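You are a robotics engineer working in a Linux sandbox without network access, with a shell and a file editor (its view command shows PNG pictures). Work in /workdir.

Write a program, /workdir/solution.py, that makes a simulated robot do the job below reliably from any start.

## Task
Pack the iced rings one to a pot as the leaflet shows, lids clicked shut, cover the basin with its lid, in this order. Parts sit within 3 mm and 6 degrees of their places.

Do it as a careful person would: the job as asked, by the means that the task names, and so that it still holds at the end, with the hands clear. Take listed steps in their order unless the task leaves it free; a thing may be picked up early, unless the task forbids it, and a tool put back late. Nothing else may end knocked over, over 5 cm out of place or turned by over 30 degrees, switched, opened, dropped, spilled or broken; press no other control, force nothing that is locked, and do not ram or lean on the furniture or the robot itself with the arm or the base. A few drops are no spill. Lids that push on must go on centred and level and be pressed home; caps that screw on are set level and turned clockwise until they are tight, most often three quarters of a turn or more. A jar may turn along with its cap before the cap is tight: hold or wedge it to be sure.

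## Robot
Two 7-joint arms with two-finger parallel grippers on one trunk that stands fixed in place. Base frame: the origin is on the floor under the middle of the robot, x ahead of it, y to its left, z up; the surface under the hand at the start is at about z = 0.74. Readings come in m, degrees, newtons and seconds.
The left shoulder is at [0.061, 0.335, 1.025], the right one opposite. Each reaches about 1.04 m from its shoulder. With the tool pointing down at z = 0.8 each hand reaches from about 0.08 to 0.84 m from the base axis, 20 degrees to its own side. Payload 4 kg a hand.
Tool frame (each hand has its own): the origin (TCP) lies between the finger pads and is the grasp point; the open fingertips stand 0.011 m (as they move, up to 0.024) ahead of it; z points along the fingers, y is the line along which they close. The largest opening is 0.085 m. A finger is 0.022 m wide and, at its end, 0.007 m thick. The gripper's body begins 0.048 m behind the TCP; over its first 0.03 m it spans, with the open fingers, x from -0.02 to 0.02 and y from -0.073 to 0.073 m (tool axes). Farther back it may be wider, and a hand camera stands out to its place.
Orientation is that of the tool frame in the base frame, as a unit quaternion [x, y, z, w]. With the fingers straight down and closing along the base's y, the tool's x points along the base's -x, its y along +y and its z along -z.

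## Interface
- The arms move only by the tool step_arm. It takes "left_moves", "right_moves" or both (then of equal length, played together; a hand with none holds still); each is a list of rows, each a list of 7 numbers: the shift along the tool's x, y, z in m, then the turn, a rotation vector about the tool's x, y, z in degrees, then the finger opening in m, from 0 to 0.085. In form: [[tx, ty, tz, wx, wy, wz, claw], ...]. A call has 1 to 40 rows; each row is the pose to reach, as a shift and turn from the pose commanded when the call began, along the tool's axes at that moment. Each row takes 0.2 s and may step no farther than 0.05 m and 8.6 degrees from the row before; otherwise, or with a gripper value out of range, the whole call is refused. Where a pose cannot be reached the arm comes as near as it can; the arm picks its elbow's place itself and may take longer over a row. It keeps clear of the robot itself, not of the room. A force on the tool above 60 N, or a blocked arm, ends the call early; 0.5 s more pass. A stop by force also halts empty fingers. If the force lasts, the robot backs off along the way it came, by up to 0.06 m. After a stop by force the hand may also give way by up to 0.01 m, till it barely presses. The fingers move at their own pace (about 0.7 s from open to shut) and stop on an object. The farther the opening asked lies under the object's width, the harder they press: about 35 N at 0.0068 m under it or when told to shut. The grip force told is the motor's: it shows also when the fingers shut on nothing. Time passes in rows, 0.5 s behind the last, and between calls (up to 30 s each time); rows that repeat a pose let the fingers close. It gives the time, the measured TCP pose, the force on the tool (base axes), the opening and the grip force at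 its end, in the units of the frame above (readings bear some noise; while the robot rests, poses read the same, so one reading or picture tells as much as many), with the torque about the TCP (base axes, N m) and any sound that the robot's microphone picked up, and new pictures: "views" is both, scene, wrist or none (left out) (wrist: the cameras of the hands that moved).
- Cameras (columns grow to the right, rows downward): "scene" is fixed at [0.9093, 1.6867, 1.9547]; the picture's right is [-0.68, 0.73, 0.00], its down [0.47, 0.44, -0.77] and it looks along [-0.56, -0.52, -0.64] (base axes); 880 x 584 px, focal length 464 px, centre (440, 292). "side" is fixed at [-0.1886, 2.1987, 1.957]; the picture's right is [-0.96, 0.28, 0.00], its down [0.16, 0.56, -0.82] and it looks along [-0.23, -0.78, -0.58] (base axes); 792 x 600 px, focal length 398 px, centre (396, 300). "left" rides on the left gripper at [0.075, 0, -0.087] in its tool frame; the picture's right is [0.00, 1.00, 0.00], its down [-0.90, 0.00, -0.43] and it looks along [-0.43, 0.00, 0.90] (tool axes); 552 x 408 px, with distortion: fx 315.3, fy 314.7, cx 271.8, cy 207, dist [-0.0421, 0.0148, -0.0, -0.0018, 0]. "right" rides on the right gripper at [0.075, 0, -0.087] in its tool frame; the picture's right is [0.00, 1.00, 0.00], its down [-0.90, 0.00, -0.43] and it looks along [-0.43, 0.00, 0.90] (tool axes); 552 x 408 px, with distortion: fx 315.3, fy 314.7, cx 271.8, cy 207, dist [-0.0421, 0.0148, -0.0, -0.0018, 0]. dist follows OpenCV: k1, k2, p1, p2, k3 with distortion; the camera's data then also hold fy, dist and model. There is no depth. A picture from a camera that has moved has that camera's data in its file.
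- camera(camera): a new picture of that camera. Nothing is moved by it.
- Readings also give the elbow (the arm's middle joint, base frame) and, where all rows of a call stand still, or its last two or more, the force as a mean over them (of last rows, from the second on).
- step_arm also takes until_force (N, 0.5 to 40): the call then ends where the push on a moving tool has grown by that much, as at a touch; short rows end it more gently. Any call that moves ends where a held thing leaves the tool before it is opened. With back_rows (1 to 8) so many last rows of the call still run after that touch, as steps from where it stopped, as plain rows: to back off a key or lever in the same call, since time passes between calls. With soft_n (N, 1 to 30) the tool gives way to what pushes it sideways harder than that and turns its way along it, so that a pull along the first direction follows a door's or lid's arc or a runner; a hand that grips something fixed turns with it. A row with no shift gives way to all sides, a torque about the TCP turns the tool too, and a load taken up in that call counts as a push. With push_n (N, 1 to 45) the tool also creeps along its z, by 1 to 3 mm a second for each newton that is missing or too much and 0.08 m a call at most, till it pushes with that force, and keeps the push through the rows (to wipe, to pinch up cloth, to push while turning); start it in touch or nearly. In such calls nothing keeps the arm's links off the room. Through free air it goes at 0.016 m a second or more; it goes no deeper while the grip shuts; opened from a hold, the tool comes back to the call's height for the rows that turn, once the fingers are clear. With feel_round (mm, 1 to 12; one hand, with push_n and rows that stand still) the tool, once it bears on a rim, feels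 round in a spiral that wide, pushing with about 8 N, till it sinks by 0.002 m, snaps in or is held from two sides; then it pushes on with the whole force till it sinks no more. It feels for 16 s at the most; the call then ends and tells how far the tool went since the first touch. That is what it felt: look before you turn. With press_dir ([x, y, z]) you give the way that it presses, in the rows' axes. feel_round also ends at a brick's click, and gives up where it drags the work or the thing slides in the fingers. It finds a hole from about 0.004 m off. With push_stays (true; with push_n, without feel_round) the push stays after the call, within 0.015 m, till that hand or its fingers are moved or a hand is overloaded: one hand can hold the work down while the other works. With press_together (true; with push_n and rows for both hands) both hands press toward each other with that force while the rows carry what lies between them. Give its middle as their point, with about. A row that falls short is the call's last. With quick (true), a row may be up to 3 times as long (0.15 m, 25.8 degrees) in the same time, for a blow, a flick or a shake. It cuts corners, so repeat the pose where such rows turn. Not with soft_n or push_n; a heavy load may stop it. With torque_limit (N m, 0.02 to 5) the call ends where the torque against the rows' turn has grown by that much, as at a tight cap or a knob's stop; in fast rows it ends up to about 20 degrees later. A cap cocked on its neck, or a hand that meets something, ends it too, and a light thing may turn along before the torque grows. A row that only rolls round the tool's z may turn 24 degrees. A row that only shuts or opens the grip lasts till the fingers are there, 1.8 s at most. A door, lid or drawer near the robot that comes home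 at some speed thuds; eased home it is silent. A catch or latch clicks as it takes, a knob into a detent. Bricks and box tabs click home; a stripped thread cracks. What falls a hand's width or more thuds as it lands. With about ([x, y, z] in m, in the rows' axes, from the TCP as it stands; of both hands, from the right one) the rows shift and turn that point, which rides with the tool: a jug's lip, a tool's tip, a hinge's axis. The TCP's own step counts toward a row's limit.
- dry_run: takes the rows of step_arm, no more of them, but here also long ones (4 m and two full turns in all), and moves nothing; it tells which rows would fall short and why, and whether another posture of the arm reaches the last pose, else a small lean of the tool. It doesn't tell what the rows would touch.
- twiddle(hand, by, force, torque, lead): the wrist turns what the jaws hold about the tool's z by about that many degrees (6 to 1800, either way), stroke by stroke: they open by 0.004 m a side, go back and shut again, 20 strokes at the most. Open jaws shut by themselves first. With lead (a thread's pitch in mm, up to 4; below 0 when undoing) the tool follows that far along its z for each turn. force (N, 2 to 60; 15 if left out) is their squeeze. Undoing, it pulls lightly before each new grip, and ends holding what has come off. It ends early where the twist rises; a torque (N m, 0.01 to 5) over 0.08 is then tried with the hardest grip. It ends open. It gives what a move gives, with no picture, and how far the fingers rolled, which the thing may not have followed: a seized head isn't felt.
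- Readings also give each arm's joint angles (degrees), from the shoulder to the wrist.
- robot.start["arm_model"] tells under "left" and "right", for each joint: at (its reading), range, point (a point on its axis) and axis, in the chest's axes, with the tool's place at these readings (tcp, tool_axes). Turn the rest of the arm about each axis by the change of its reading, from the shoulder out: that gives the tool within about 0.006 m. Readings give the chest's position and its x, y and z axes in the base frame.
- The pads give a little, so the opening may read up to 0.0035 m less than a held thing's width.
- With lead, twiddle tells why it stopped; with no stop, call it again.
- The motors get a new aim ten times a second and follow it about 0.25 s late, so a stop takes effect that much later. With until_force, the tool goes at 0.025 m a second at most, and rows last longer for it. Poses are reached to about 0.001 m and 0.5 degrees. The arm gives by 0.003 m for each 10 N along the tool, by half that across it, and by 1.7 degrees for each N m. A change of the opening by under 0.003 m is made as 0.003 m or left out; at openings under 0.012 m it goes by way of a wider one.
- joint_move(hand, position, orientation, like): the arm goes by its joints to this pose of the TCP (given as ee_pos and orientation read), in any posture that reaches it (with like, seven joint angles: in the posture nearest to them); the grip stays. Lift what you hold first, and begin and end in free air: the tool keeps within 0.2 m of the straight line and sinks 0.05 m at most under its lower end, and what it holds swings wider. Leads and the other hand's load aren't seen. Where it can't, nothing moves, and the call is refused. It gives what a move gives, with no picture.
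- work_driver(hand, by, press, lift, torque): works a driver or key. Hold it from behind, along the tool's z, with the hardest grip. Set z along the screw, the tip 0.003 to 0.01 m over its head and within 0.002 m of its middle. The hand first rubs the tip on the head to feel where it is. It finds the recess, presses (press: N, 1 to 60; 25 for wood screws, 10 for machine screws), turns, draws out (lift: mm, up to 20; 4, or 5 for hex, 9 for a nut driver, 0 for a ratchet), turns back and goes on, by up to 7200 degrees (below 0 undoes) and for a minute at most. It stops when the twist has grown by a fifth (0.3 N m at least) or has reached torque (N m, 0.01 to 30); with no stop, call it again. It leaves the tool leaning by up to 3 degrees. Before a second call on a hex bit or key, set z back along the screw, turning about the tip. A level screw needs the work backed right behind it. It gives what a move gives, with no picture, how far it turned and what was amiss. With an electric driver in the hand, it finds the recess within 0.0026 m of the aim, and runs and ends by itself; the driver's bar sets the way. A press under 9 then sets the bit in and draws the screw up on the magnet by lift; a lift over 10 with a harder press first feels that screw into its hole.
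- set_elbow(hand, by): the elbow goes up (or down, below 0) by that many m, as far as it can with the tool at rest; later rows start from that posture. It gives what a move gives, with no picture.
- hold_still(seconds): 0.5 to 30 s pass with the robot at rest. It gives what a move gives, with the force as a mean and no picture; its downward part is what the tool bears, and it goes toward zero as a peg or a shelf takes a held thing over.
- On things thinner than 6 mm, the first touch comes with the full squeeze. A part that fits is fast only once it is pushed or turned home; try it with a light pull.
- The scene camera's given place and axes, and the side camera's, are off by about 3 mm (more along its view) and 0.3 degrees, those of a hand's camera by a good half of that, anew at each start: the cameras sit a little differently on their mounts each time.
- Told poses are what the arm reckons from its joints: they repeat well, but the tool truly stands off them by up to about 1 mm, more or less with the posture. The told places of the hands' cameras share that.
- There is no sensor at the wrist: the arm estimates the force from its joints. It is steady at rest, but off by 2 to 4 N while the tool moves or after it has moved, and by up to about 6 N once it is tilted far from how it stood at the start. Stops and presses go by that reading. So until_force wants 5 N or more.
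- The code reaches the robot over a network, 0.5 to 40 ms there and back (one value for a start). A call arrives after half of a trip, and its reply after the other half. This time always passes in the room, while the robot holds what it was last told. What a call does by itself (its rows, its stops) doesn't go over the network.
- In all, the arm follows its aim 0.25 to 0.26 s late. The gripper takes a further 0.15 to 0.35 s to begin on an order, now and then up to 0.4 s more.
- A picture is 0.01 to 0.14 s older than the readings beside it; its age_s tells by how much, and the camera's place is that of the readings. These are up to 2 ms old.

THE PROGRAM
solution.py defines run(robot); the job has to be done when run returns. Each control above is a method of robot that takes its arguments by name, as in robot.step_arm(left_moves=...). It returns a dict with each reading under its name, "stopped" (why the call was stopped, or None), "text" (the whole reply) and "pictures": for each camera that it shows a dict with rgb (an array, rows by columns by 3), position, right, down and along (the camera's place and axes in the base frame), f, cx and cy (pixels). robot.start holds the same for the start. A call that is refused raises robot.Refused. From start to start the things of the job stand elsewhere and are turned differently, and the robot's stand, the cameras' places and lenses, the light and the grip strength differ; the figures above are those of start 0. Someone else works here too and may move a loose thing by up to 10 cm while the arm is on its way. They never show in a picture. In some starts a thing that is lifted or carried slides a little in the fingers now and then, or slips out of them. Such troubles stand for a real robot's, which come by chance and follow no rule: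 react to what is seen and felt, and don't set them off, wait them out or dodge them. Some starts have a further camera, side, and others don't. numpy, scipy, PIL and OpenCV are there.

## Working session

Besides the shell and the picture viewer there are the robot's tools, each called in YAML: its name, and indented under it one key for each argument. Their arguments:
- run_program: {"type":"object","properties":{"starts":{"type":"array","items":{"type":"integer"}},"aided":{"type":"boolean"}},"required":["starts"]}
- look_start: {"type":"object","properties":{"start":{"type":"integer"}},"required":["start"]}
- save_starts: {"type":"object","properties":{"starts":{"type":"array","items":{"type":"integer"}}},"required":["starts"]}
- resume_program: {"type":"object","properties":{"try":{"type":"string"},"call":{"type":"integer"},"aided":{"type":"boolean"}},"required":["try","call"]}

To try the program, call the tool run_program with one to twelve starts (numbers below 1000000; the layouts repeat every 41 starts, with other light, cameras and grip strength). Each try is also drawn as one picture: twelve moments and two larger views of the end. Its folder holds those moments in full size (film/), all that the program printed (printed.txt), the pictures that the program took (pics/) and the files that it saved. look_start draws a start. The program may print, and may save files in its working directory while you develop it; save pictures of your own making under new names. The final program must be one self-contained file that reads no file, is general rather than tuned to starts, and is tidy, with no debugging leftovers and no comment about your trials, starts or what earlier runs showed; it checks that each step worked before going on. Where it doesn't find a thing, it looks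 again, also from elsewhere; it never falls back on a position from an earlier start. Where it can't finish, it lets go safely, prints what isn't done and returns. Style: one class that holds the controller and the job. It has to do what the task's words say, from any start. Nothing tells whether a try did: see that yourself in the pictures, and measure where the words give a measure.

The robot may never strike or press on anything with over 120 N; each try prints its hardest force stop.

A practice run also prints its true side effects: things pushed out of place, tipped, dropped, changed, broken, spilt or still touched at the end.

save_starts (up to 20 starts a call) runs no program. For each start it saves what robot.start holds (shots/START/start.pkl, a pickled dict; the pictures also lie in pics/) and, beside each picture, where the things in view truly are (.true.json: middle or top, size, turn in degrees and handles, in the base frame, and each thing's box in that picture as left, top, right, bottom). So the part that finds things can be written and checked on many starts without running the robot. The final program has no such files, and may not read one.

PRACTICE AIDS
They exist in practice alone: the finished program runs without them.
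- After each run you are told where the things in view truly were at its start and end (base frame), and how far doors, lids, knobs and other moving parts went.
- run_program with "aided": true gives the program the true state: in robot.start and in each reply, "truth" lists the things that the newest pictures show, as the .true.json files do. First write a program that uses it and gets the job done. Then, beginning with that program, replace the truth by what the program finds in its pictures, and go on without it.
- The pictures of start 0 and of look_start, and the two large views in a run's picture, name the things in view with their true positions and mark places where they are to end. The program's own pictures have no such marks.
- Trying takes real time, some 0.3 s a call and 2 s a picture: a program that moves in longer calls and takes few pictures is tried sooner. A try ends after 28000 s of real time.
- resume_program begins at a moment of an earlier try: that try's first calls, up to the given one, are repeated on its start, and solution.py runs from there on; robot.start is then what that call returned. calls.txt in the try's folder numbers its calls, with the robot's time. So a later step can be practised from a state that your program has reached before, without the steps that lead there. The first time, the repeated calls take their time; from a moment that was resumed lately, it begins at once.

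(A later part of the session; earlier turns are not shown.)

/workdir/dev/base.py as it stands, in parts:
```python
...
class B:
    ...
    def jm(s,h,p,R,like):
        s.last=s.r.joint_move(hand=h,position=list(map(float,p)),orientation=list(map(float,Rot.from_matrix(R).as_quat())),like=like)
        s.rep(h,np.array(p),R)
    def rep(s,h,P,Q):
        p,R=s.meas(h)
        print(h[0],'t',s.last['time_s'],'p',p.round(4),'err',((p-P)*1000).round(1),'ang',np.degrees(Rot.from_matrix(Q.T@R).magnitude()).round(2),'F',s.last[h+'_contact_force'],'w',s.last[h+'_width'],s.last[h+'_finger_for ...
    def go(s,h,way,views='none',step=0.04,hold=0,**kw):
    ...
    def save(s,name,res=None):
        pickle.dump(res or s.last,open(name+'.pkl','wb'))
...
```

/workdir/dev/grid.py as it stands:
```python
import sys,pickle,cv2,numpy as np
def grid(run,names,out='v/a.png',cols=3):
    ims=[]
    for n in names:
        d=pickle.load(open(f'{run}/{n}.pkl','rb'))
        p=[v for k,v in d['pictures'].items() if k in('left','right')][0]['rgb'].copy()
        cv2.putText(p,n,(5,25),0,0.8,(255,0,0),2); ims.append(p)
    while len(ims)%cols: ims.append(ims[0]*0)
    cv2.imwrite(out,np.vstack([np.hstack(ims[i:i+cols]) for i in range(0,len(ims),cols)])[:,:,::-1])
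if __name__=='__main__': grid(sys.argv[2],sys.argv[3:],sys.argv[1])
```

```bash
cd /workdir; head -16 runs/005_start0/printed.txt; python3 dev/grid.py v/a.png runs/005_start0 r0 r1 r2 r3 r4 r5 r6 r7 r8 r9 r10 r11;  python3 dev/grid.py v/b.png runs/005_start0 r12 r13 r14 r15 r16 r17 r18 r19 r20;python3 dev/grid.py v/c.png runs/005_start0 l0 l1 l2 l3 l4 l5 l6 l7 l8
```

```text
l t 9.7 p [0.4201 0.5002 0.9999] err [ 0.1  0.2 -0.1] ang 0.33 F [-1.1, -1.3, 0.7] w 0.0851 0.1 q [-30   9  -1 106  -6  56  32]  
r t 18.3 p [ 0.4503 -0.2     1.0005] err [0.3 0.  0.5] ang 0.21 F [-1.0, 1.2, -0.1] w 0.0851 0.0 q [ 22  10   1 105   4  56 -22]  
r t 21.0 p [0.6438 0.0654 1.0055] err [ 0.2 -0.4 -0.7] ang 0.25 F [-2.3, 0.2, -1.9] w 0.0851 0.1 q [ 31  40  -9  63  11  53 -11]  
r t 22.5 p [0.6435 0.0666 0.8964] err [-0.2  0.8  0.2] ang 0.11 F [-0.6, 0.8, -1.1] w 0.0851 0.0 q [ 31  45  -7  74  13  37 -14]  
r t 24.2 p [0.6397 0.0812 0.8966] err [0.1 0.2 0.4] ang 0.35 F [-0.2, 0.4, -1.4] w 0.0851 0.1 q [ 47  49  10  65  11  48 -48]  
r t 26.7 p [0.6549 0.0537 0.896 ] err [ 0.1 -1.  -0.2] ang 0.36 F [-1.3, 0.5, -1.3] w 0.0851 0.1 q [ 14  50 -27  68  12  43  25]  
r t 28.9 p [0.6065 0.0444 0.8444] err [-0.3 -0.1  0.6] ang 0.14 F [-2.3, 2.1, -1.6] w 0.0851 0.0 q [ 42  44   8 111  -3 -24  -6]  
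r t 30.9 p [0.5944 0.0814 0.8129] err [-0.   0.4 -0.4] ang 0.36 F [-1.8, 0.6, -1.6] w 0.0851 0.0 q [ 92  75  61  99 -46   0 -31]  
r t 32.2 p [0.6717 0.0794 0.8027] err [ 0.1 -0.6  0. ] ang 0.36 F [-1.8, 1.2, -0.9] w 0.0851 0.1 q [ 73  68  54  81 -41  17 -22]  
r t 33.7 p [6.000e-01 5.000e-04 8.068e-01] err [0.3 0.5 0.6] ang 0.19 F [-0.4, 0.0, -0.3] w 0.0851 0.0 q [ 64  53  43  90 -37  29 -10]  
r t 36.0 p [0.4738 0.0643 1.0288] err [ 0.2 -0.5 -0.4] ang 0.05 F [-1.3, 0.3, -1.1] w 0.0851 0.0 q [ 80  25  47  91 -19  47   1]  
r t 40.5 p [ 0.4446 -0.0176  0.878 ] err [0.1 0.  0.5] ang 0.22 F [-4.1, 2.4, -1.6] w 0.0851 0.0 q [-20  51 -44 134  43 -32  24]  
r t 41.8 p [0.4582 0.022  0.8254] err [-0.9 -0.6 -1. ] ang 0.32 F [-3.2, 0.9, -1.3] w 0.0851 0.0 q [-11  64 -37 130  40 -44  32]  
r t 44.5 p [0.4537 0.0657 0.8602] err [-0.   0.9  1. ] ang 0.2 F [-2.0, 0.4, -0.7] w 0.0851 0.0 q [ 67  34  26 108 -21  17   0]  
r t 47.2 p [ 0.5491 -0.2212  1.0385] err [-0.4 -1.2 -0.7] ang 0.28 F [-0.8, -0.2, 0.5] w 0.0851 0.0 q [ 57  14  50 103  -9  43  -5]  
r t 48.9 p [ 0.6    -0.2204  0.889 ] err [ 0.4 -0.4 -0.2] ang 0.26 F [-1.7, 0.9, 0.6] w 0.0851 0.0 q [ 38  31  33 108 -30  23  13]  
```

View /workdir/v/a.png

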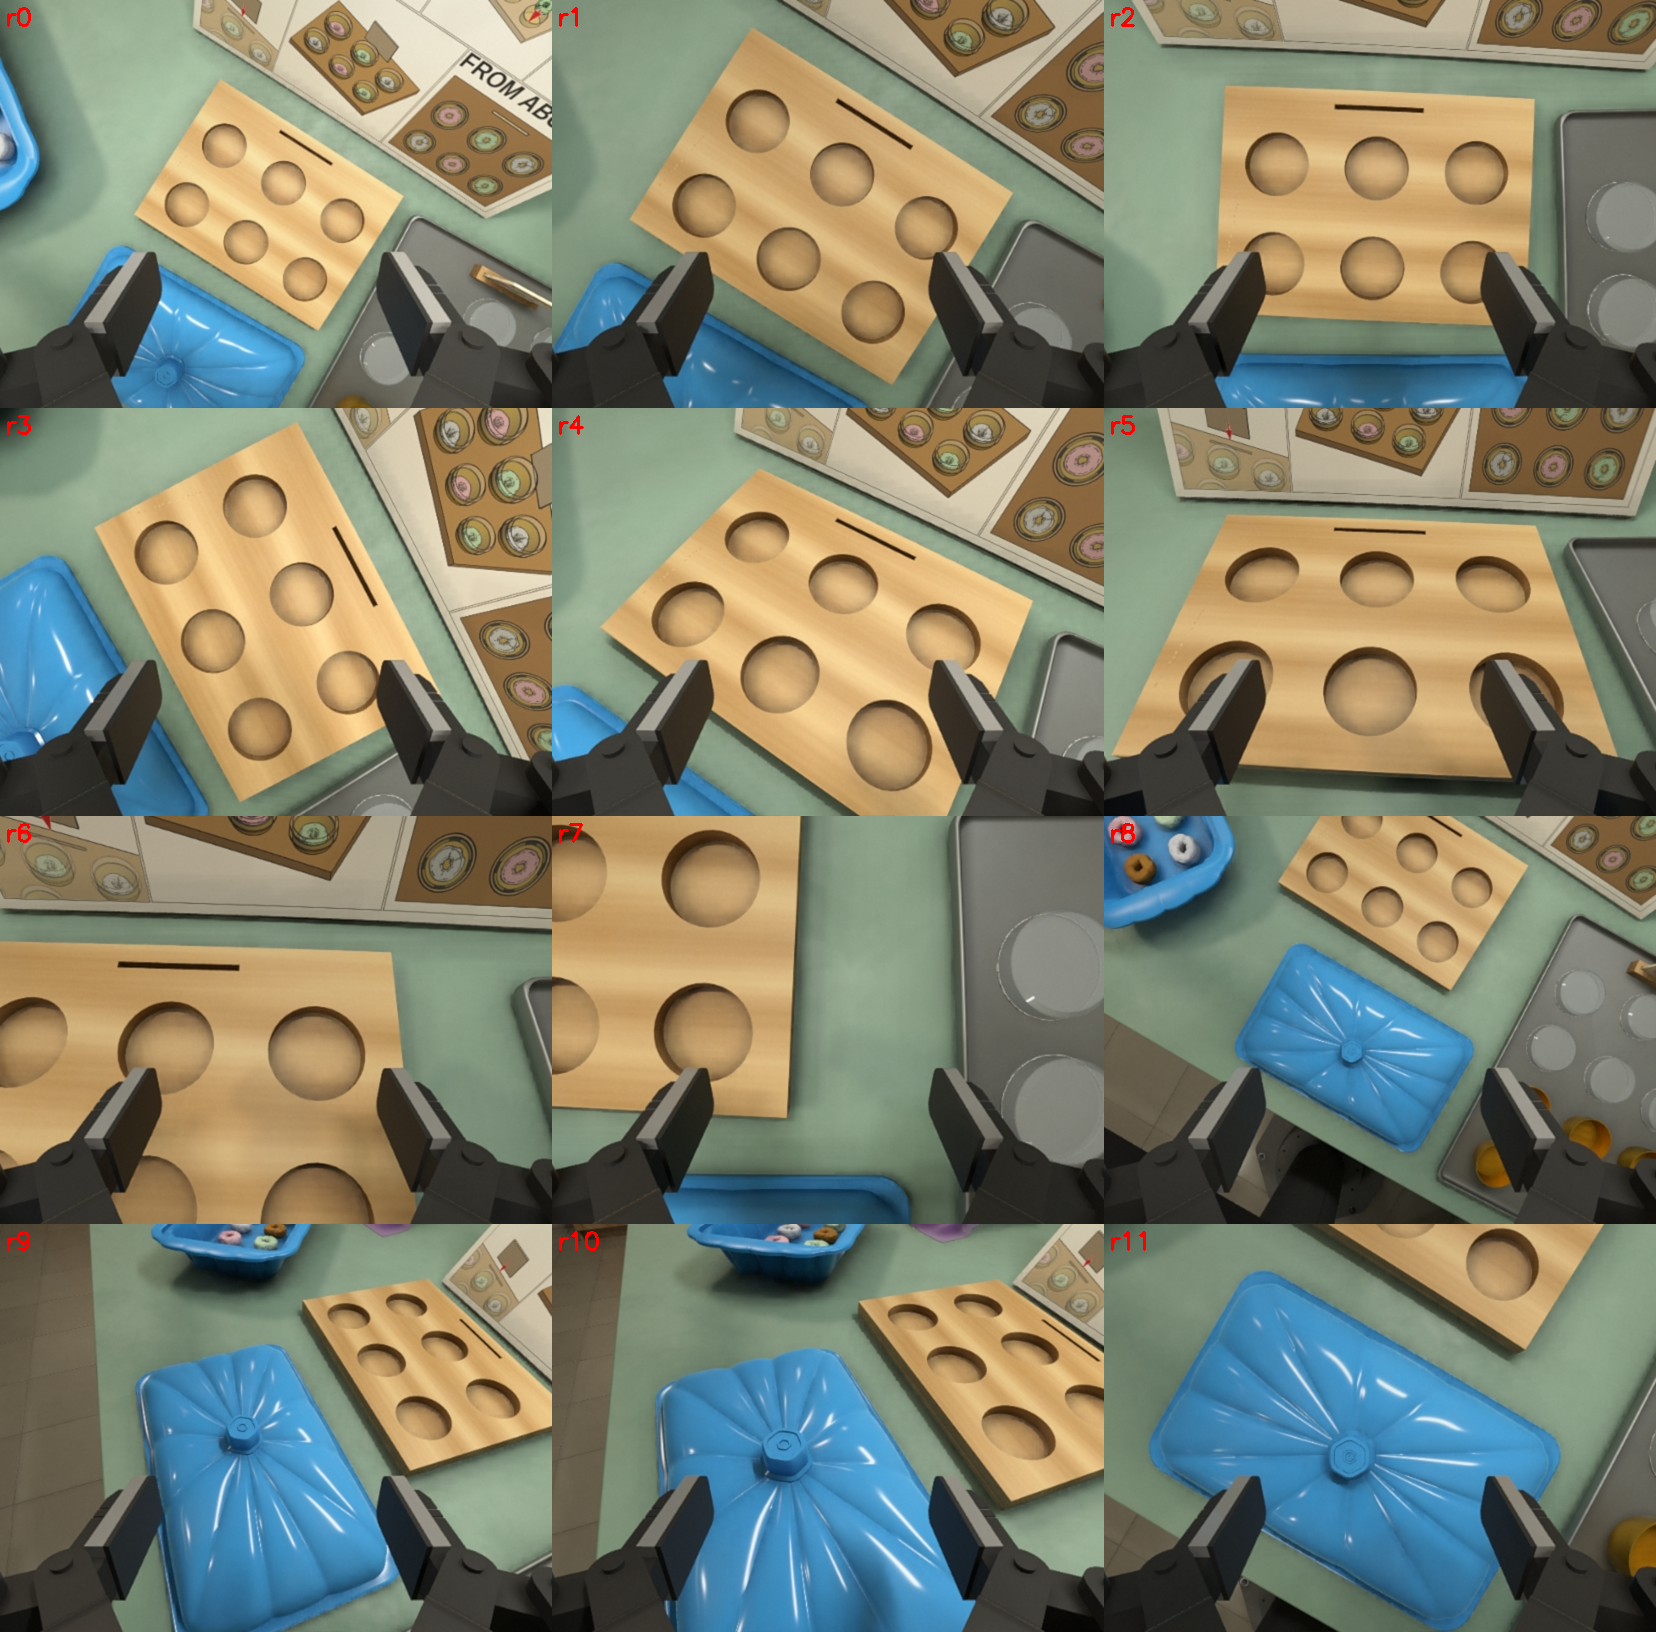

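View /workdir/v/b.png

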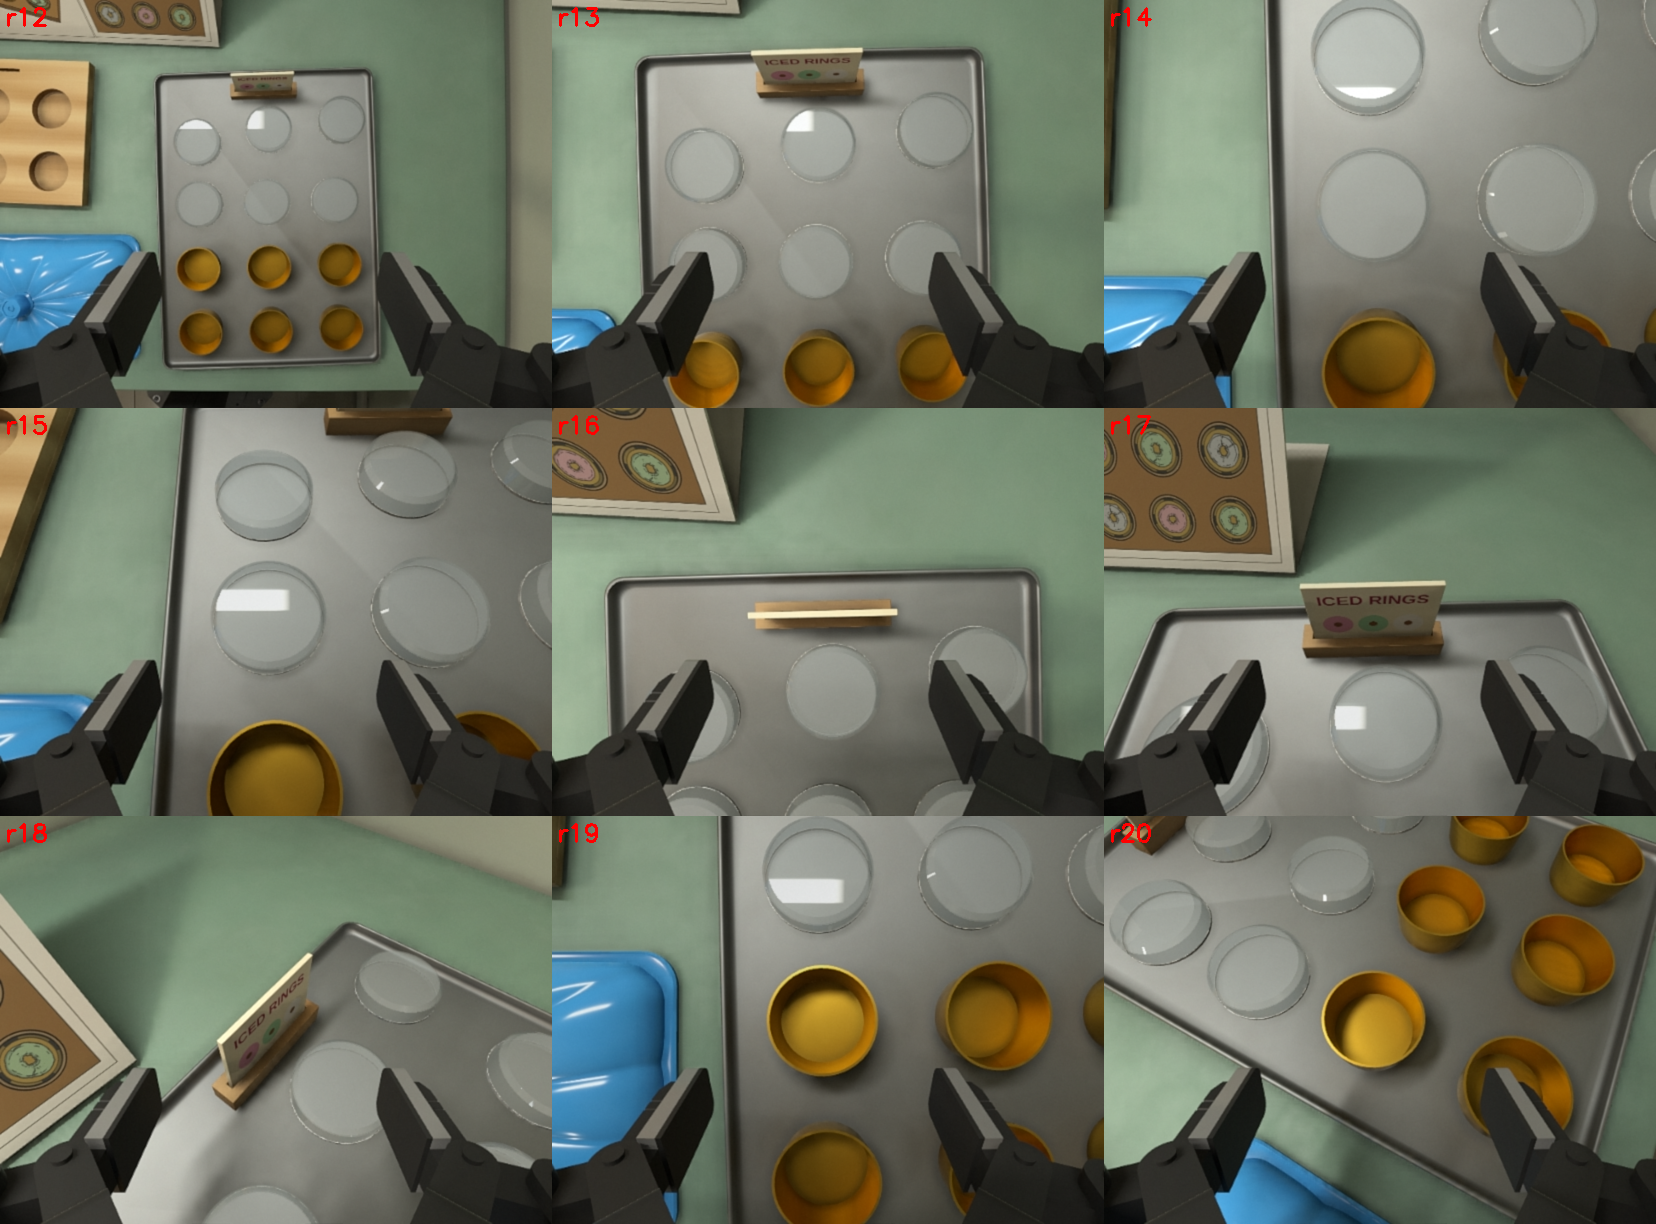

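View /workdir/v/c.png

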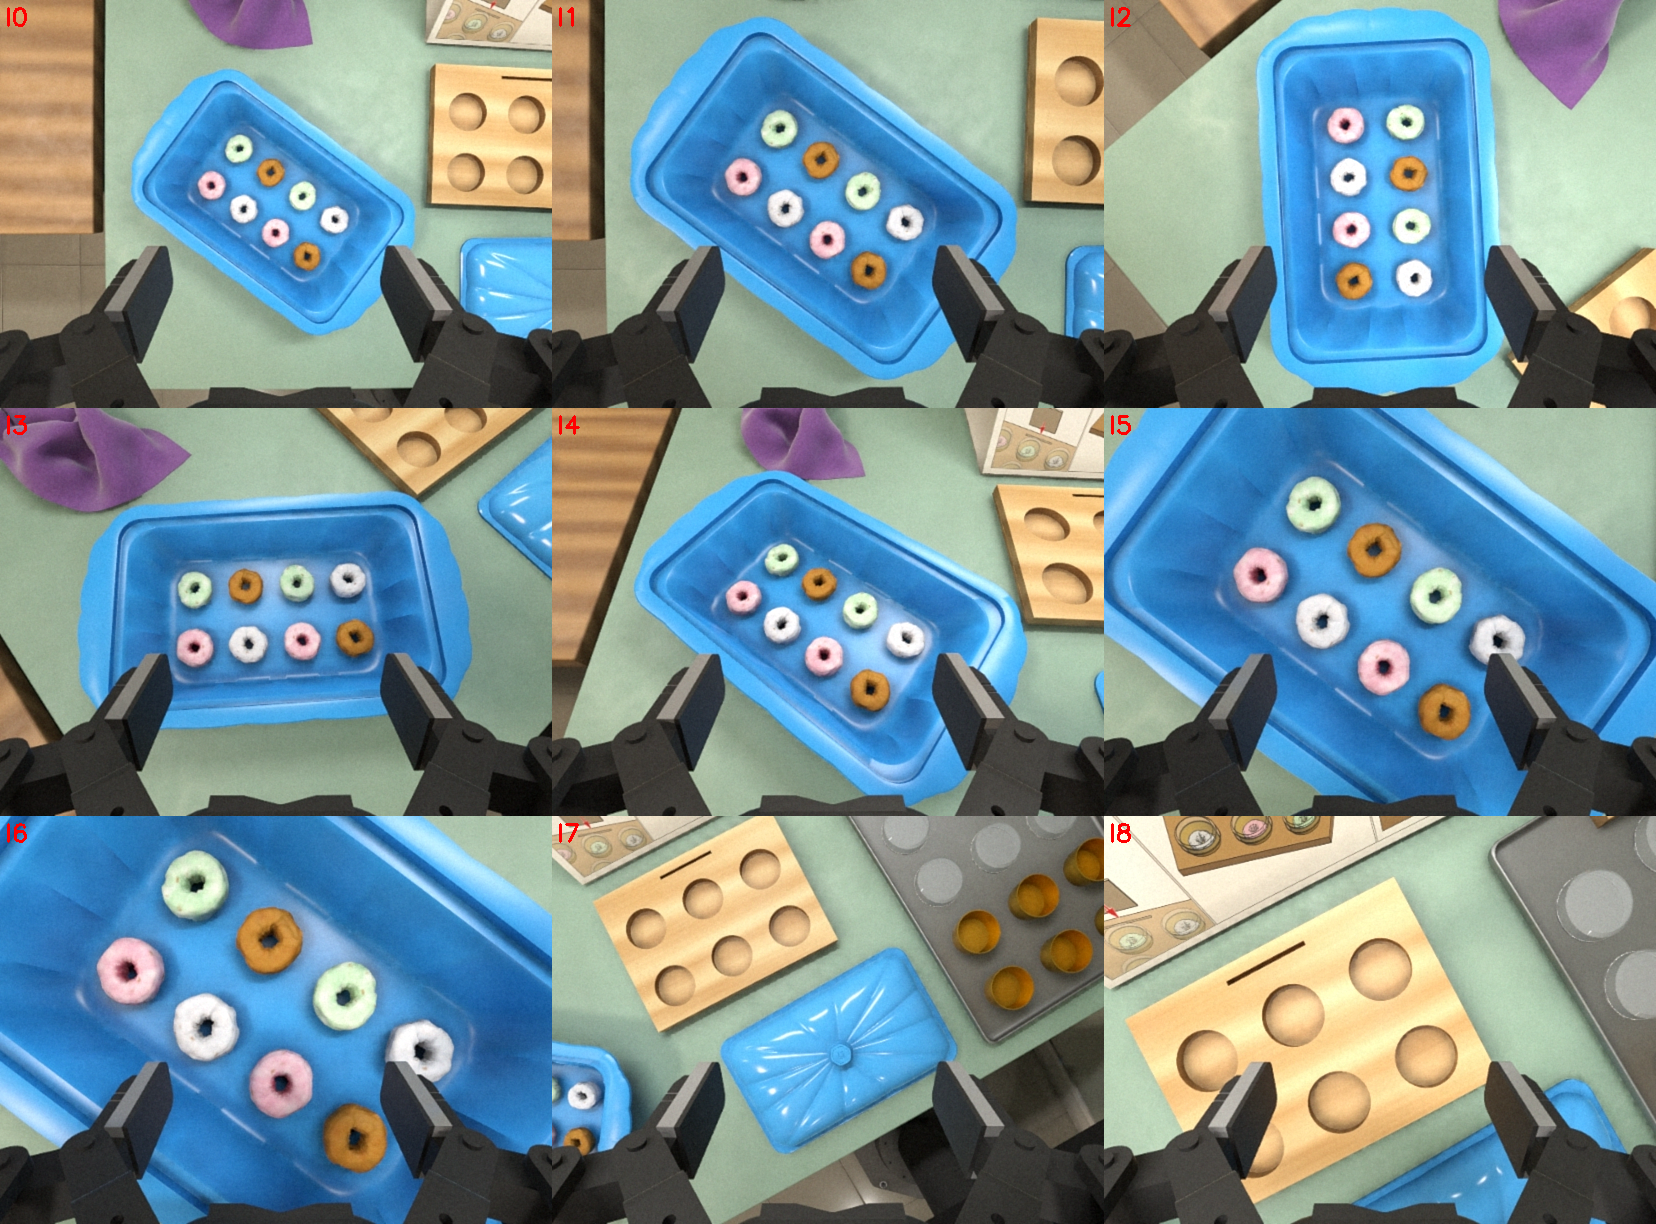

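```bash
cd /workdir; cat > dev/cam.py <<'E'
import numpy as np, cv2, pickle
from scipy.spatial.transform import Rotation as Rot
from scipy.ndimage import map_coordinates
from scipy.optimize import least_squares
class Cam:
    def __init__(s,pic,corr=None):
        s.rgb=pic['rgb']; s.C=np.array(pic['position'],float)
        R=np.array([pic['right'],pic['down'],pic['along']],float).T
        u,_,vt=np.linalg.svd(R); s.R=u@vt
        if corr is not None:
            s.C=s.C+s.R@corr[:3]; s.R=s.R@Rot.from_rotvec(corr[3:6]).as_matrix()
        s.K=np.array([[pic['f'],0,pic['cx']],[0,pic.get('fy',pic['f']),pic['cy']],[0,0,1.]]); s.d=np.array(pic.get('dist',np.zeros(5)),float)
    def proj(s,P):
        Q=(np.asarray(P,float)-s.C)@s.R; x=Q[...,0]/Q[...,2]; y=Q[...,1]/Q[...,2]; r=x*x+y*y
        k1,k2,p1,p2,k3=s.d; g=1+k1*r+k2*r*r
        return np.stack([s.K[0,0]*(x*g+2*p1*x*y+p2*(r+2*x*x))+s.K[0,2],s.K[1,1]*(y*g+p1*(r+2*y*y)+2*p2*x*y)+s.K[1,2]],-1)
    def ray(s,uv):
        n=cv2.undistortPoints(np.asarray(uv,float).reshape(-1,1,2),s.K,s.d).reshape(-1,2)
        return np.c_[n,np.ones(len(n))]@s.R.T
    def at(s,uv,z):
        d=s.ray(uv); return s.C+d*((z-s.C[2])/d[:,2])[:,None]
    def ortho(s,c,z,half,res,yaw=0):
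        hx,hy=half
        a,b=np.meshgrid(np.arange(hx,-hx,-res),np.arange(hy,-hy,-res),indexing='ij')
        cs,sn=np.cos(np.radians(yaw)),np.sin(np.radians(yaw))
        P=np.stack([c[0]+cs*a-sn*b,c[1]+sn*a+cs*b,np.full(a.shape,z)],-1)
        uv=s.proj(P).astype(np.float32)
        return cv2.remap(s.rgb,uv[...,0],uv[...,1],cv2.INTER_CUBIC)
def load(run,n,corr=None):
    d=pickle.load(open(f'{run}/{n}.pkl','rb'))
    h=[k for k in d['pictures'] if k in('left','right')][0]
    c=Cam(d['pictures'][h],corr); c.res=d; c.h=h; return c
def edges(c,P,T,rng=4,sign=0,chan=None,sig=0.7):
    uv=c.proj(P); t=c.proj(P+T*1e-4)-uv; t/=np.linalg.norm(t,axis=1)[:,None]; n=np.c_[t[:,1],-t[:,0]]
    o=np.arange(-rng-1,rng+1.01,0.25)
    img=cv2.GaussianBlur(c.rgb.astype(np.float32),(0,0),sig)
    if chan is not None: img=(img@np.array(chan,np.float32))[...,None]
    S=uv[:,None]+o[None,:,None]*n[:,None]
    prof=sum(cv2.remap(img,(S[...,0]+k*t[:,None,0]).astype(np.float32),(S[...,1]+k*t[:,None,1]).astype(np.float32),cv2.INTER_CUBIC).reshape(*S.shape[:2],-1) for k in(-1,0,1))/3
    g=(prof[:,4:]-prof[:,:-4]); o=o[2:-2]
    g=np.linalg.norm(g,axis=2) if sign==0 else sign*g[...,0]
    i=g[:,1:-1].argmax(1)+1; k=np.arange(len(P)); a,b,cc=g[k,i-1],g[k,i],g[k,i+1]
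    off=o[i]+0.25*np.clip(0.5*(a-cc)/np.minimum(a-2*b+cc,-1e-6),-1,1)
    ok=(uv[:,0]>6)&(uv[:,0]<545)&(uv[:,1]>6)&(uv[:,1]<401)&(np.abs(off)<rng)
    return uv+off[:,None]*n,n,b*ok
def circ(c,r,z,n=48):
    a=np.arange(n)*2*np.pi/n
    return np.c_[c[0]+r*np.cos(a),c[1]+r*np.sin(a),np.full(n,z)],np.c_[-np.sin(a),np.cos(a),np.zeros(n)]
def seg(a,b,n=20):
    a,b=np.array(a,float),np.array(b,float); t=(np.arange(n)+.5)/n
    return a+t[:,None]*(b-a),np.tile((b-a)/np.linalg.norm(b-a),(n,1))
E
cat > dev/m1.py <<'E'
import sys; sys.path.insert(0,'dev')
from cam import *
run='runs/005_start0'
c=load(run,'r2'); o=c.ortho([0.67,0.081],0.757,(0.11,0.14),0.00025,-2)
cv2.imwrite('v/a.png',o[:,:,::-1])
E
python3 dev/m1.py
```

```text
(no output)
```

View /workdir/v/a.png

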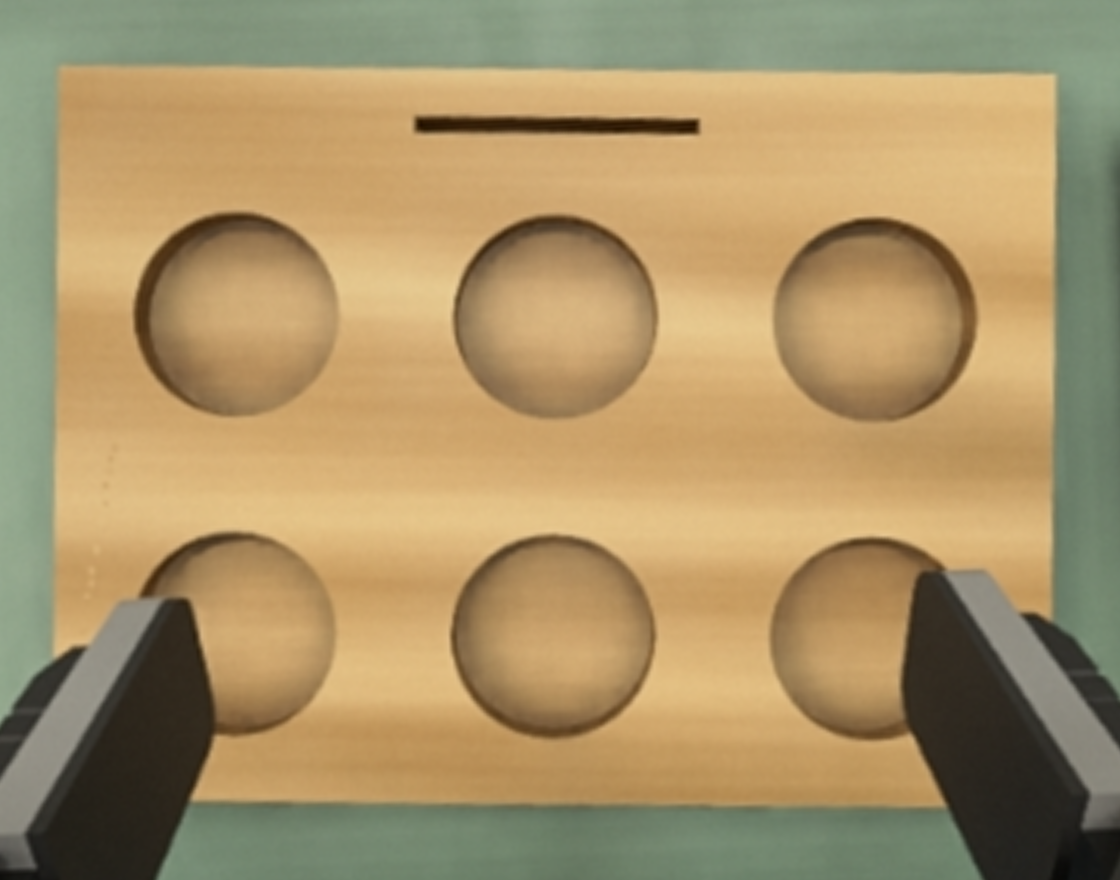

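```bash
cd /workdir; cat > dev/m2.py <<'E'
import sys; sys.path.insert(0,'dev')
from cam import *
np.set_printoptions(suppress=True,precision=4,linewidth=150)
run='runs/005_start0'
def model(x):
    bx,by,yaw,z,r,gy,x1,x2,sx,sw,sl=x[:11]
    Ps=[];Ts=[];tag=[]
    for i,a in enumerate((x1,x2)):
        for b in(-gy,0,gy):
            P,T=circ((a,b),r,0,40);Ps.append(P);Ts.append(T);tag+=[0]*40
    cs=[(.092,.125),(.092,-.125),(-.092,-.125),(-.092,.125)]
    for i in range(4):
        P,T=seg((*cs[i],0),(*cs[(i+1)%4],0),30);Ps.append(P);Ts.append(T);tag+=[1]*30
    cs=[(sx+sw,sl),(sx-sw,sl),(sx-sw,-sl),(sx+sw,-sl)]
    for i in range(4):
        n=2 if i%2==0 else 14
        P,T=seg((*cs[i],0),(*cs[(i+1)%4],0),n);Ps.append(P);Ts.append(T);tag+=[2]*n
    R=Rot.from_euler('z',yaw).as_matrix()
    return np.vstack(Ps)@R.T+[bx,by,z],np.vstack(Ts)@R.T,np.array(tag)
names=['r0','r1','r2','r3','r4','r5']
pics=[load(run,n).res['pictures']['right'] for n in names]
x=np.r_[.671,.082,np.radians(-2.3),.757,.0255,.08,.03,-.05,.078,.002,.0355,np.zeros(6)]
for rng in(5,3,2,1.5,1.5):
    obs=[]
    P,T,tag=model(x)
    for p in pics:
        c=Cam(p,x[11:]); 
        uv,n,st=edges(c,P,T,rng,1,[0.6,0.4,0])
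        uv2,n2,st2=edges(c,P,T,rng,-1,[1,-1,0])
        uv[tag==1]=uv2[tag==1]; st[tag==1]=0
        uv2,n2,st2=edges(c,P,T,rng,1,[1,-1,0])
        m=(tag==1)&(st2>6); uv[m]=uv2[m]; st[m]=st2[m]
        dark=cv2.erode(p['rgb'][...,0],np.ones((9,9),np.uint8))<60
        iu=np.clip(uv.round().astype(int),0,[551,407]); ok=(st>4)&~((dark[iu[:,1],iu[:,0]])&(iu[:,1]>240))
        obs.append((uv,n,ok))
    def res(x):
        P,_,_=model(x)
        return np.concatenate([((Cam(p,x[11:]).proj(P)-uv)*n).sum(1)[ok] for p,(uv,n,ok) in zip(pics,obs)]+[x[11:14]/0.002*.3,x[14:]/0.003*.3])
    s=least_squares(res,x,loss='soft_l1',f_scale=0.3,x_scale=1e-3); x=s.x
    print(x[:11],x[11:14]*1000,np.degrees(x[14:]),np.median(np.abs(s.fun)),len(s.fun))
P,T,tag=model(x)
ims=[]
for p,(uv,n,ok) in zip(pics,obs):
    c=Cam(p,x[11:]); e=((c.proj(P)-uv)*n).sum(1)
    # per view board shift
    def r2(d): return ((c.proj(P+[d[0],d[1],d[2]])-uv)*n).sum(1)[ok]
    print(least_squares(r2,np.zeros(3),loss='soft_l1',f_scale=.3,x_scale=1e-3).x*1000,[np.median(np.abs(e[ok&(tag==t)])).round(2) for t in range(3)])
np.save('dev/corr_r0.npy',x[11:])
E
python3 dev/m2.py
```

```text
[ 0.6782  0.0806 -0.0425  0.7564  0.0225  0.0794  0.0218 -0.0576  0.069  -0.0017  0.0327] [0.6577 0.2294 2.703 ] [-0.1571  0.1417  0.0752] 0.5007257229199364 838
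[ 0.7017  0.0794 -0.0451  0.7564  0.0225  0.0805 -0.0024 -0.0827  0.0459 -0.0019  0.0356] [ 0.8606  0.5577 -1.5472] [-0.2449  0.1027  0.1745] 0.7319834830958739 1154
[ 0.7022  0.0793 -0.0445  0.7564  0.0226  0.0806 -0.0032 -0.0834  0.0456 -0.0019  0.0358] [ 0.6534  0.7373 -2.3699] [-0.2389  0.135   0.1089] 0.5904226407533499 1120
[ 0.7025  0.0794 -0.0406  0.7566  0.0228  0.0807 -0.0037 -0.0838  0.0455 -0.0019  0.036 ] [ 0.5888  0.6569 -3.3355] [-0.2542  0.1572 -0.1161] 0.4433844449062665 994
[ 0.7029  0.0794 -0.0399  0.7568  0.0229  0.0808 -0.0041 -0.0843  0.0454 -0.0019  0.0361] [ 0.6172  0.5519 -4.4644] [-0.2617  0.1569 -0.1432] 0.4236556276598865 986
[ 0.0543 -0.0148  0.2769] [np.float64(0.25), np.float64(0.48), np.float64(0.12)]
[ 0.0346 -0.0201 -0.4683] [np.float64(0.67), np.float64(nan), np.float64(0.08)]
[-0.0571  0.092   0.1801] [np.float64(0.59), np.float64(nan), np.float64(0.12)]
[ 0.0709  0.0128 -0.4209] [np.float64(0.65), np.float64(nan), np.float64(0.08)]
[-0.375  -0.2965  0.4962] [np.float64(0.86), np.float64(nan), np.float64(0.1)]
[0.058  0.1413 0.0644] [np.float64(0.83), np.float64(nan), np.float64(0.07)]
numpy/_core/fromnumeric.py:3860: RuntimeWarning: Mean of empty slice.
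  return _methods._mean(a, axis=axis, dtype=dtype,
numpy/_core/_methods.py:144: RuntimeWarning: invalid value encountered in scalar divide
  ret = ret.dtype.type(ret / rcount)
```

```bash
cd /workdir; sed -i 's/n=np.c_\[t\[:,1\],-t\[:,0\]\]/n=np.c_[-t[:,1],t[:,0]]/' dev/cam.py; sed -i 's/x=np.r_\[.671,.082,np.radians(-2.3)/x=np.r_[.671,.082,np.radians(-2.3)/' dev/m2.py; python3 dev/m2.py
```

```text
[ 0.6694  0.081  -0.0401  0.7567  0.0255  0.0799  0.03   -0.0498  0.078   0.0019  0.0356] [ 1.3247  0.6232 -0.1964] [-0.1807  0.0353 -0.1485] 0.11615602046548965 2174
[ 0.6694  0.081  -0.0403  0.7567  0.0255  0.0799  0.03   -0.0498  0.078   0.0019  0.0355] [ 1.3248  0.6435 -0.1915] [-0.1769  0.0347 -0.1355] 0.11226821127328532 2174
[ 0.6694  0.081  -0.0402  0.7567  0.0255  0.0799  0.03   -0.0498  0.078   0.0019  0.0355] [ 1.3286  0.6501 -0.1799] [-0.1765  0.0342 -0.1412] 0.11271762662914485 2175
[ 0.6694  0.081  -0.0402  0.7567  0.0255  0.0799  0.03   -0.0498  0.078   0.0019  0.0355] [ 1.3197  0.6582 -0.1776] [-0.1739  0.036  -0.1437] 0.11318373074813884 2175
[ 0.6694  0.081  -0.0402  0.7567  0.0255  0.0799  0.03   -0.0498  0.078   0.0019  0.0355] [ 1.3214  0.651  -0.1837] [-0.1759  0.0354 -0.1427] 0.11268935148761294 2175
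[0.1375 0.0567 0.7952] [np.float64(0.12), np.float64(0.28), np.float64(0.23)]
[-0.0652 -0.0693  0.0867] [np.float64(0.09), np.float64(0.17), np.float64(0.07)]
[ 0.0043 -0.0409  0.0932] [np.float64(0.08), np.float64(0.12), np.float64(0.08)]
[-0.0527  0.0551  0.207 ] [np.float64(0.12), np.float64(0.15), np.float64(0.05)]
[ 0.0628  0.0284 -0.088 ] [np.float64(0.09), np.float64(0.14), np.float64(0.1)]
[ 0.1299  0.0063 -0.1997] [np.float64(0.12), np.float64(0.15), np.float64(0.12)]
```

```bash
cd /workdir; cat > dev/m3.py <<'E'
import sys; sys.path.insert(0,'dev')
from cam import *
run='runs/005_start0'; corr=np.load('dev/corr_r0.npy')
def crop(c,P,half=70,k=4,curves=()):
    u,v=c.proj(P); 
    M=np.array([[k,0,-k*(u-half)],[0,k,-k*(v-half)]],float)
    o=cv2.warpAffine(c.rgb,M,(2*half*k,2*half*k),flags=cv2.INTER_CUBIC)
    for Q in curves:
        for q in c.proj(Q)@M[:,:2].T+M[:,2]: cv2.circle(o,(int(round(q[0])),int(round(q[1]))),1,(255,0,0),-1)
    return o
if __name__=='__main__':
    ims=[]
    for n,P in [('r20',[.503,-.132,.76]),('r20',[.427,-.221,.76]),('r19',[.506,-.218,.76]),('r15',[.582,-.13,.752]),('r20',[.662,-.128,.752]),('r14',[.585,-.216,.752])]:
        ims.append(crop(load(run,n,corr),P))
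    cv2.imwrite('v/a.png',np.vstack([np.hstack(ims[:3]),np.hstack(ims[3:])])[:,:,::-1])
E
python3 dev/m3.py
```

```text
(no output)
```

View /workdir/v/a.png

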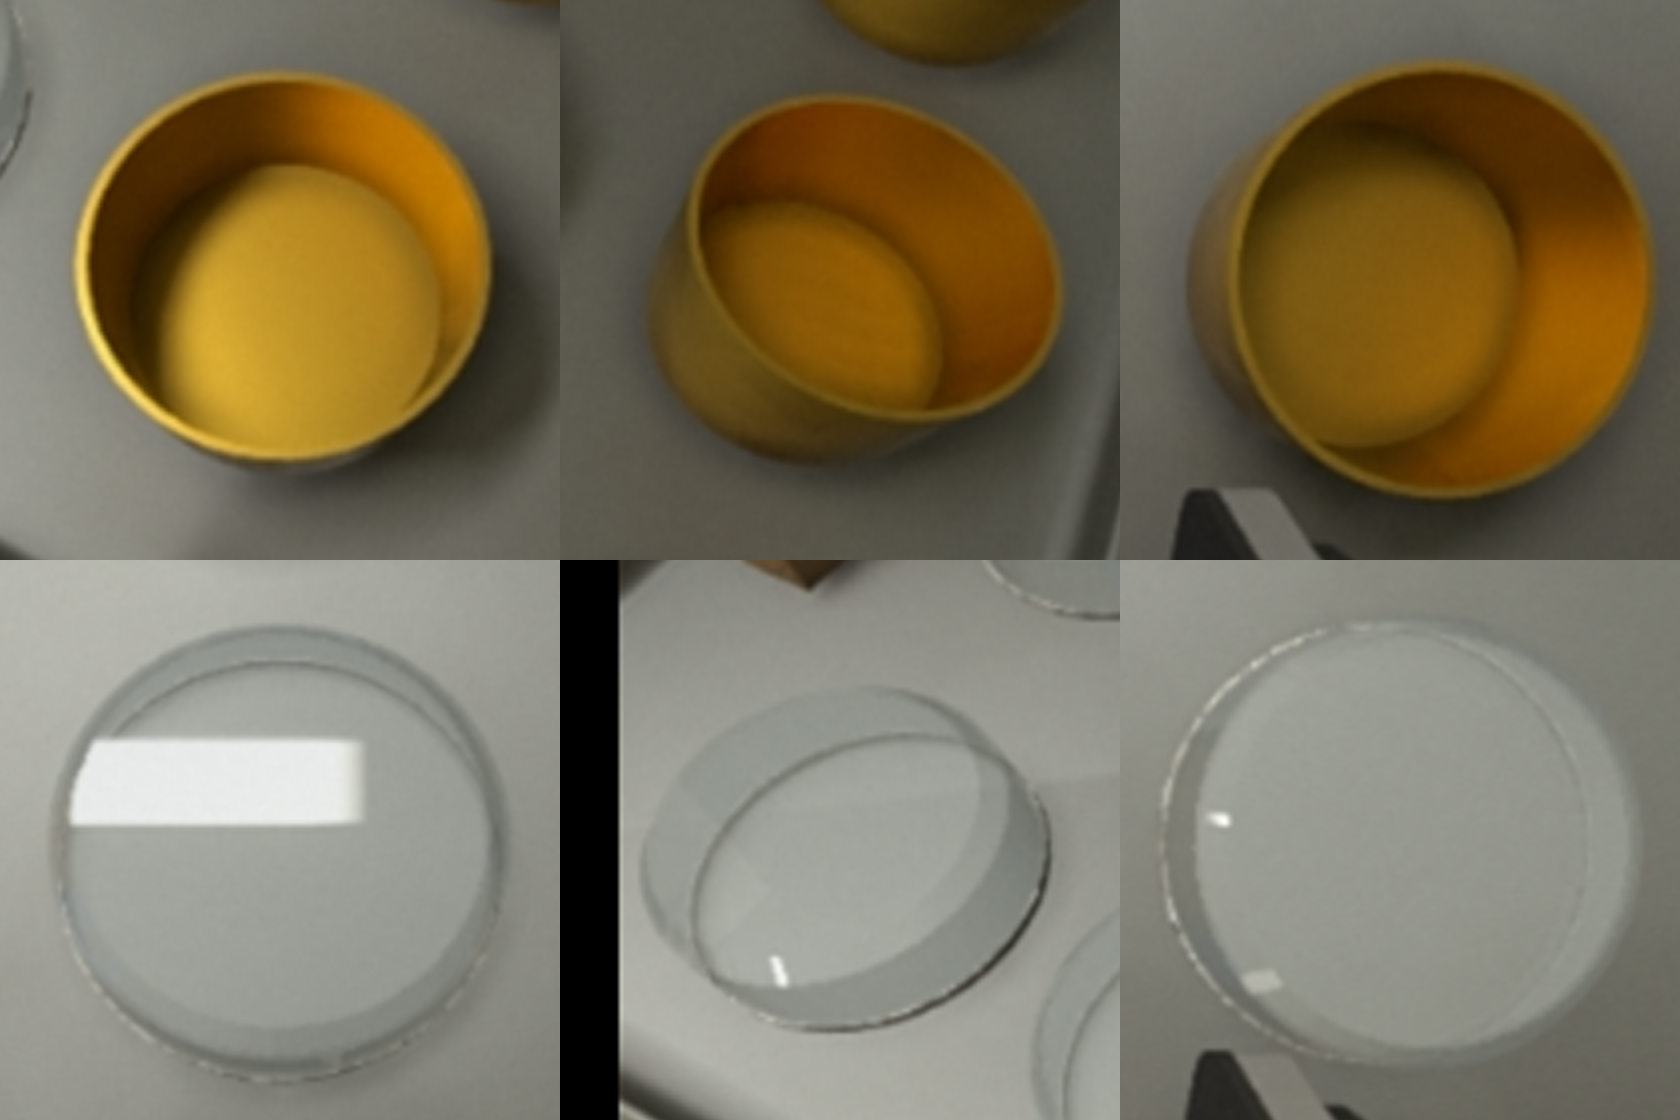

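```bash
cd /workdir; cat > dev/m4.py <<'E'
import sys; sys.path.insert(0,'dev')
from cam import *
np.set_printoptions(suppress=True,precision=4,linewidth=150)
run='runs/005_start0'; corr=np.load('dev/corr_r0.npy')
def prep(c):
    g=cv2.GaussianBlur(c.rgb.astype(np.float32),(0,0),0.6)
    c.gx=cv2.Sobel(g,cv2.CV_32F,1,0)/8; c.gy=cv2.Sobel(g,cv2.CV_32F,0,1)/8; return c
def energy(c,ctr,r,z):
    P,T=circ(ctr,r,z,90); uv=c.proj(P); t=c.proj(P+T*1e-4)-uv; t/=np.linalg.norm(t,axis=1)[:,None]
    u=uv.astype(np.float32)[None]
    g=-t[:,1,None]*cv2.remap(c.gx,u[...,0],u[...,1],cv2.INTER_LINEAR)[0]+t[:,0,None]*cv2.remap(c.gy,u[...,0],u[...,1],cv2.INTER_LINEAR)[0]
    return np.sqrt(np.linalg.norm(g,axis=1)).mean()
from scipy.optimize import minimize
ims=[]
for name,ctr,views,z0,r0 in [('lid',(.582,-.130),['r14','r15','r19','r20'],.76,.028),('lid',(.585,-.216),['r14','r15','r19','r20'],.76,.028),('pot',(.503,-.132),['r19','r20'],.769,.026),('pot',(.506,-.218),['r19','r20','r13'],.769,.026)]:
    cs=[prep(load(run,n,corr)) for n in views]
    s=minimize(lambda x:-sum(energy(c,x[:2]/1000,x[2]/1000,x[3]/1000) for c in cs),np.r_[ctr,r0,z0]*1000,method='Nelder-Mead',options=dict(initial_simplex=np.r_[ctr,r0,z0]*1000+np.vstack([np.zeros(4),np.eye(4)*.5])))
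    print(name,s.x)
    ctr=s.x[:2]/1000
    zs=np.arange(.775,.738,-.00025); rs=np.arange(.018,.034,.00025)
    E=np.array([[sum(energy(c,ctr,r,z) for c in cs) for r in rs] for z in zs])
    from scipy.ndimage import maximum_filter
    for i,j in zip(*np.where((E==maximum_filter(E,5))&(E>E.min()+.45*(E.max()-E.min())))): print('   z',zs[i].round(4),'r',rs[j].round(4),E[i,j].round(2))
    ims.append(cv2.resize(cv2.applyColorMap(((E-E.min())/(E.max()-E.min())*255).astype(np.uint8),cv2.COLORMAP_JET),None,fx=5,fy=5))
cv2.imwrite('v/a.png',np.hstack(ims))
E
python3 dev/m4.py
cat > dev/m5.py <<'E'
import sys; sys.path.insert(0,'dev')
from cam import *
run='runs/005_start0'; corr=np.load('dev/corr_r0.npy')
a=load(run,'l2').ortho([0.592,0.475],0.805,(0.19,0.13),0.0004,53)
b=load(run,'r8',corr).ortho([0.475,0.065],0.742,(0.19,0.13),0.0004,90)
cv2.imwrite('v/b.png',np.hstack([a,b])[:,:,::-1])
E
python3 dev/m5.py
```

```text
lid [ 582.2502 -130.1329   29.0891  756.0159]
   z 0.771 r 0.024 8.07
   z 0.7603 r 0.026 11.79
   z 0.7583 r 0.026 12.11
   z 0.756 r 0.029 12.78
   z 0.7493 r 0.032 7.99
   z 0.7483 r 0.0278 12.06
   z 0.7465 r 0.031 8.54
   z 0.7463 r 0.0278 11.8
   z 0.745 r 0.0295 10.65
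   z 0.7433 r 0.0308 10.5
   z 0.7428 r 0.029 12.98
   z 0.741 r 0.0295 12.22
   z 0.7403 r 0.032 8.69
   z 0.738 r 0.032 8.76
lid [ 584.5515 -215.6335   28.2958  755.7684]
   z 0.7598 r 0.0258 9.27
   z 0.7558 r 0.0283 11.44
   z 0.7533 r 0.0305 7.69
   z 0.7505 r 0.0263 9.11
   z 0.749 r 0.0258 8.71
   z 0.7485 r 0.032 6.7
   z 0.7473 r 0.0303 7.74
   z 0.7468 r 0.029 10.29
   z 0.745 r 0.0285 9.92
   z 0.745 r 0.0303 9.72
   z 0.7433 r 0.0298 9.56
   z 0.7405 r 0.028 7.96
pot [ 502.4315 -133.4028   26.2349  766.2211]
   z 0.7663 r 0.0263 13.59
   z 0.7505 r 0.029 9.08
   z 0.7448 r 0.03 8.72
   z 0.7418 r 0.0305 8.62
   z 0.7403 r 0.0308 8.62
   z 0.7385 r 0.031 8.62
pot [ 505.1473 -219.252    26.047   767.6906]
   z 0.7678 r 0.026 14.56
   z 0.7423 r 0.0228 8.7
```

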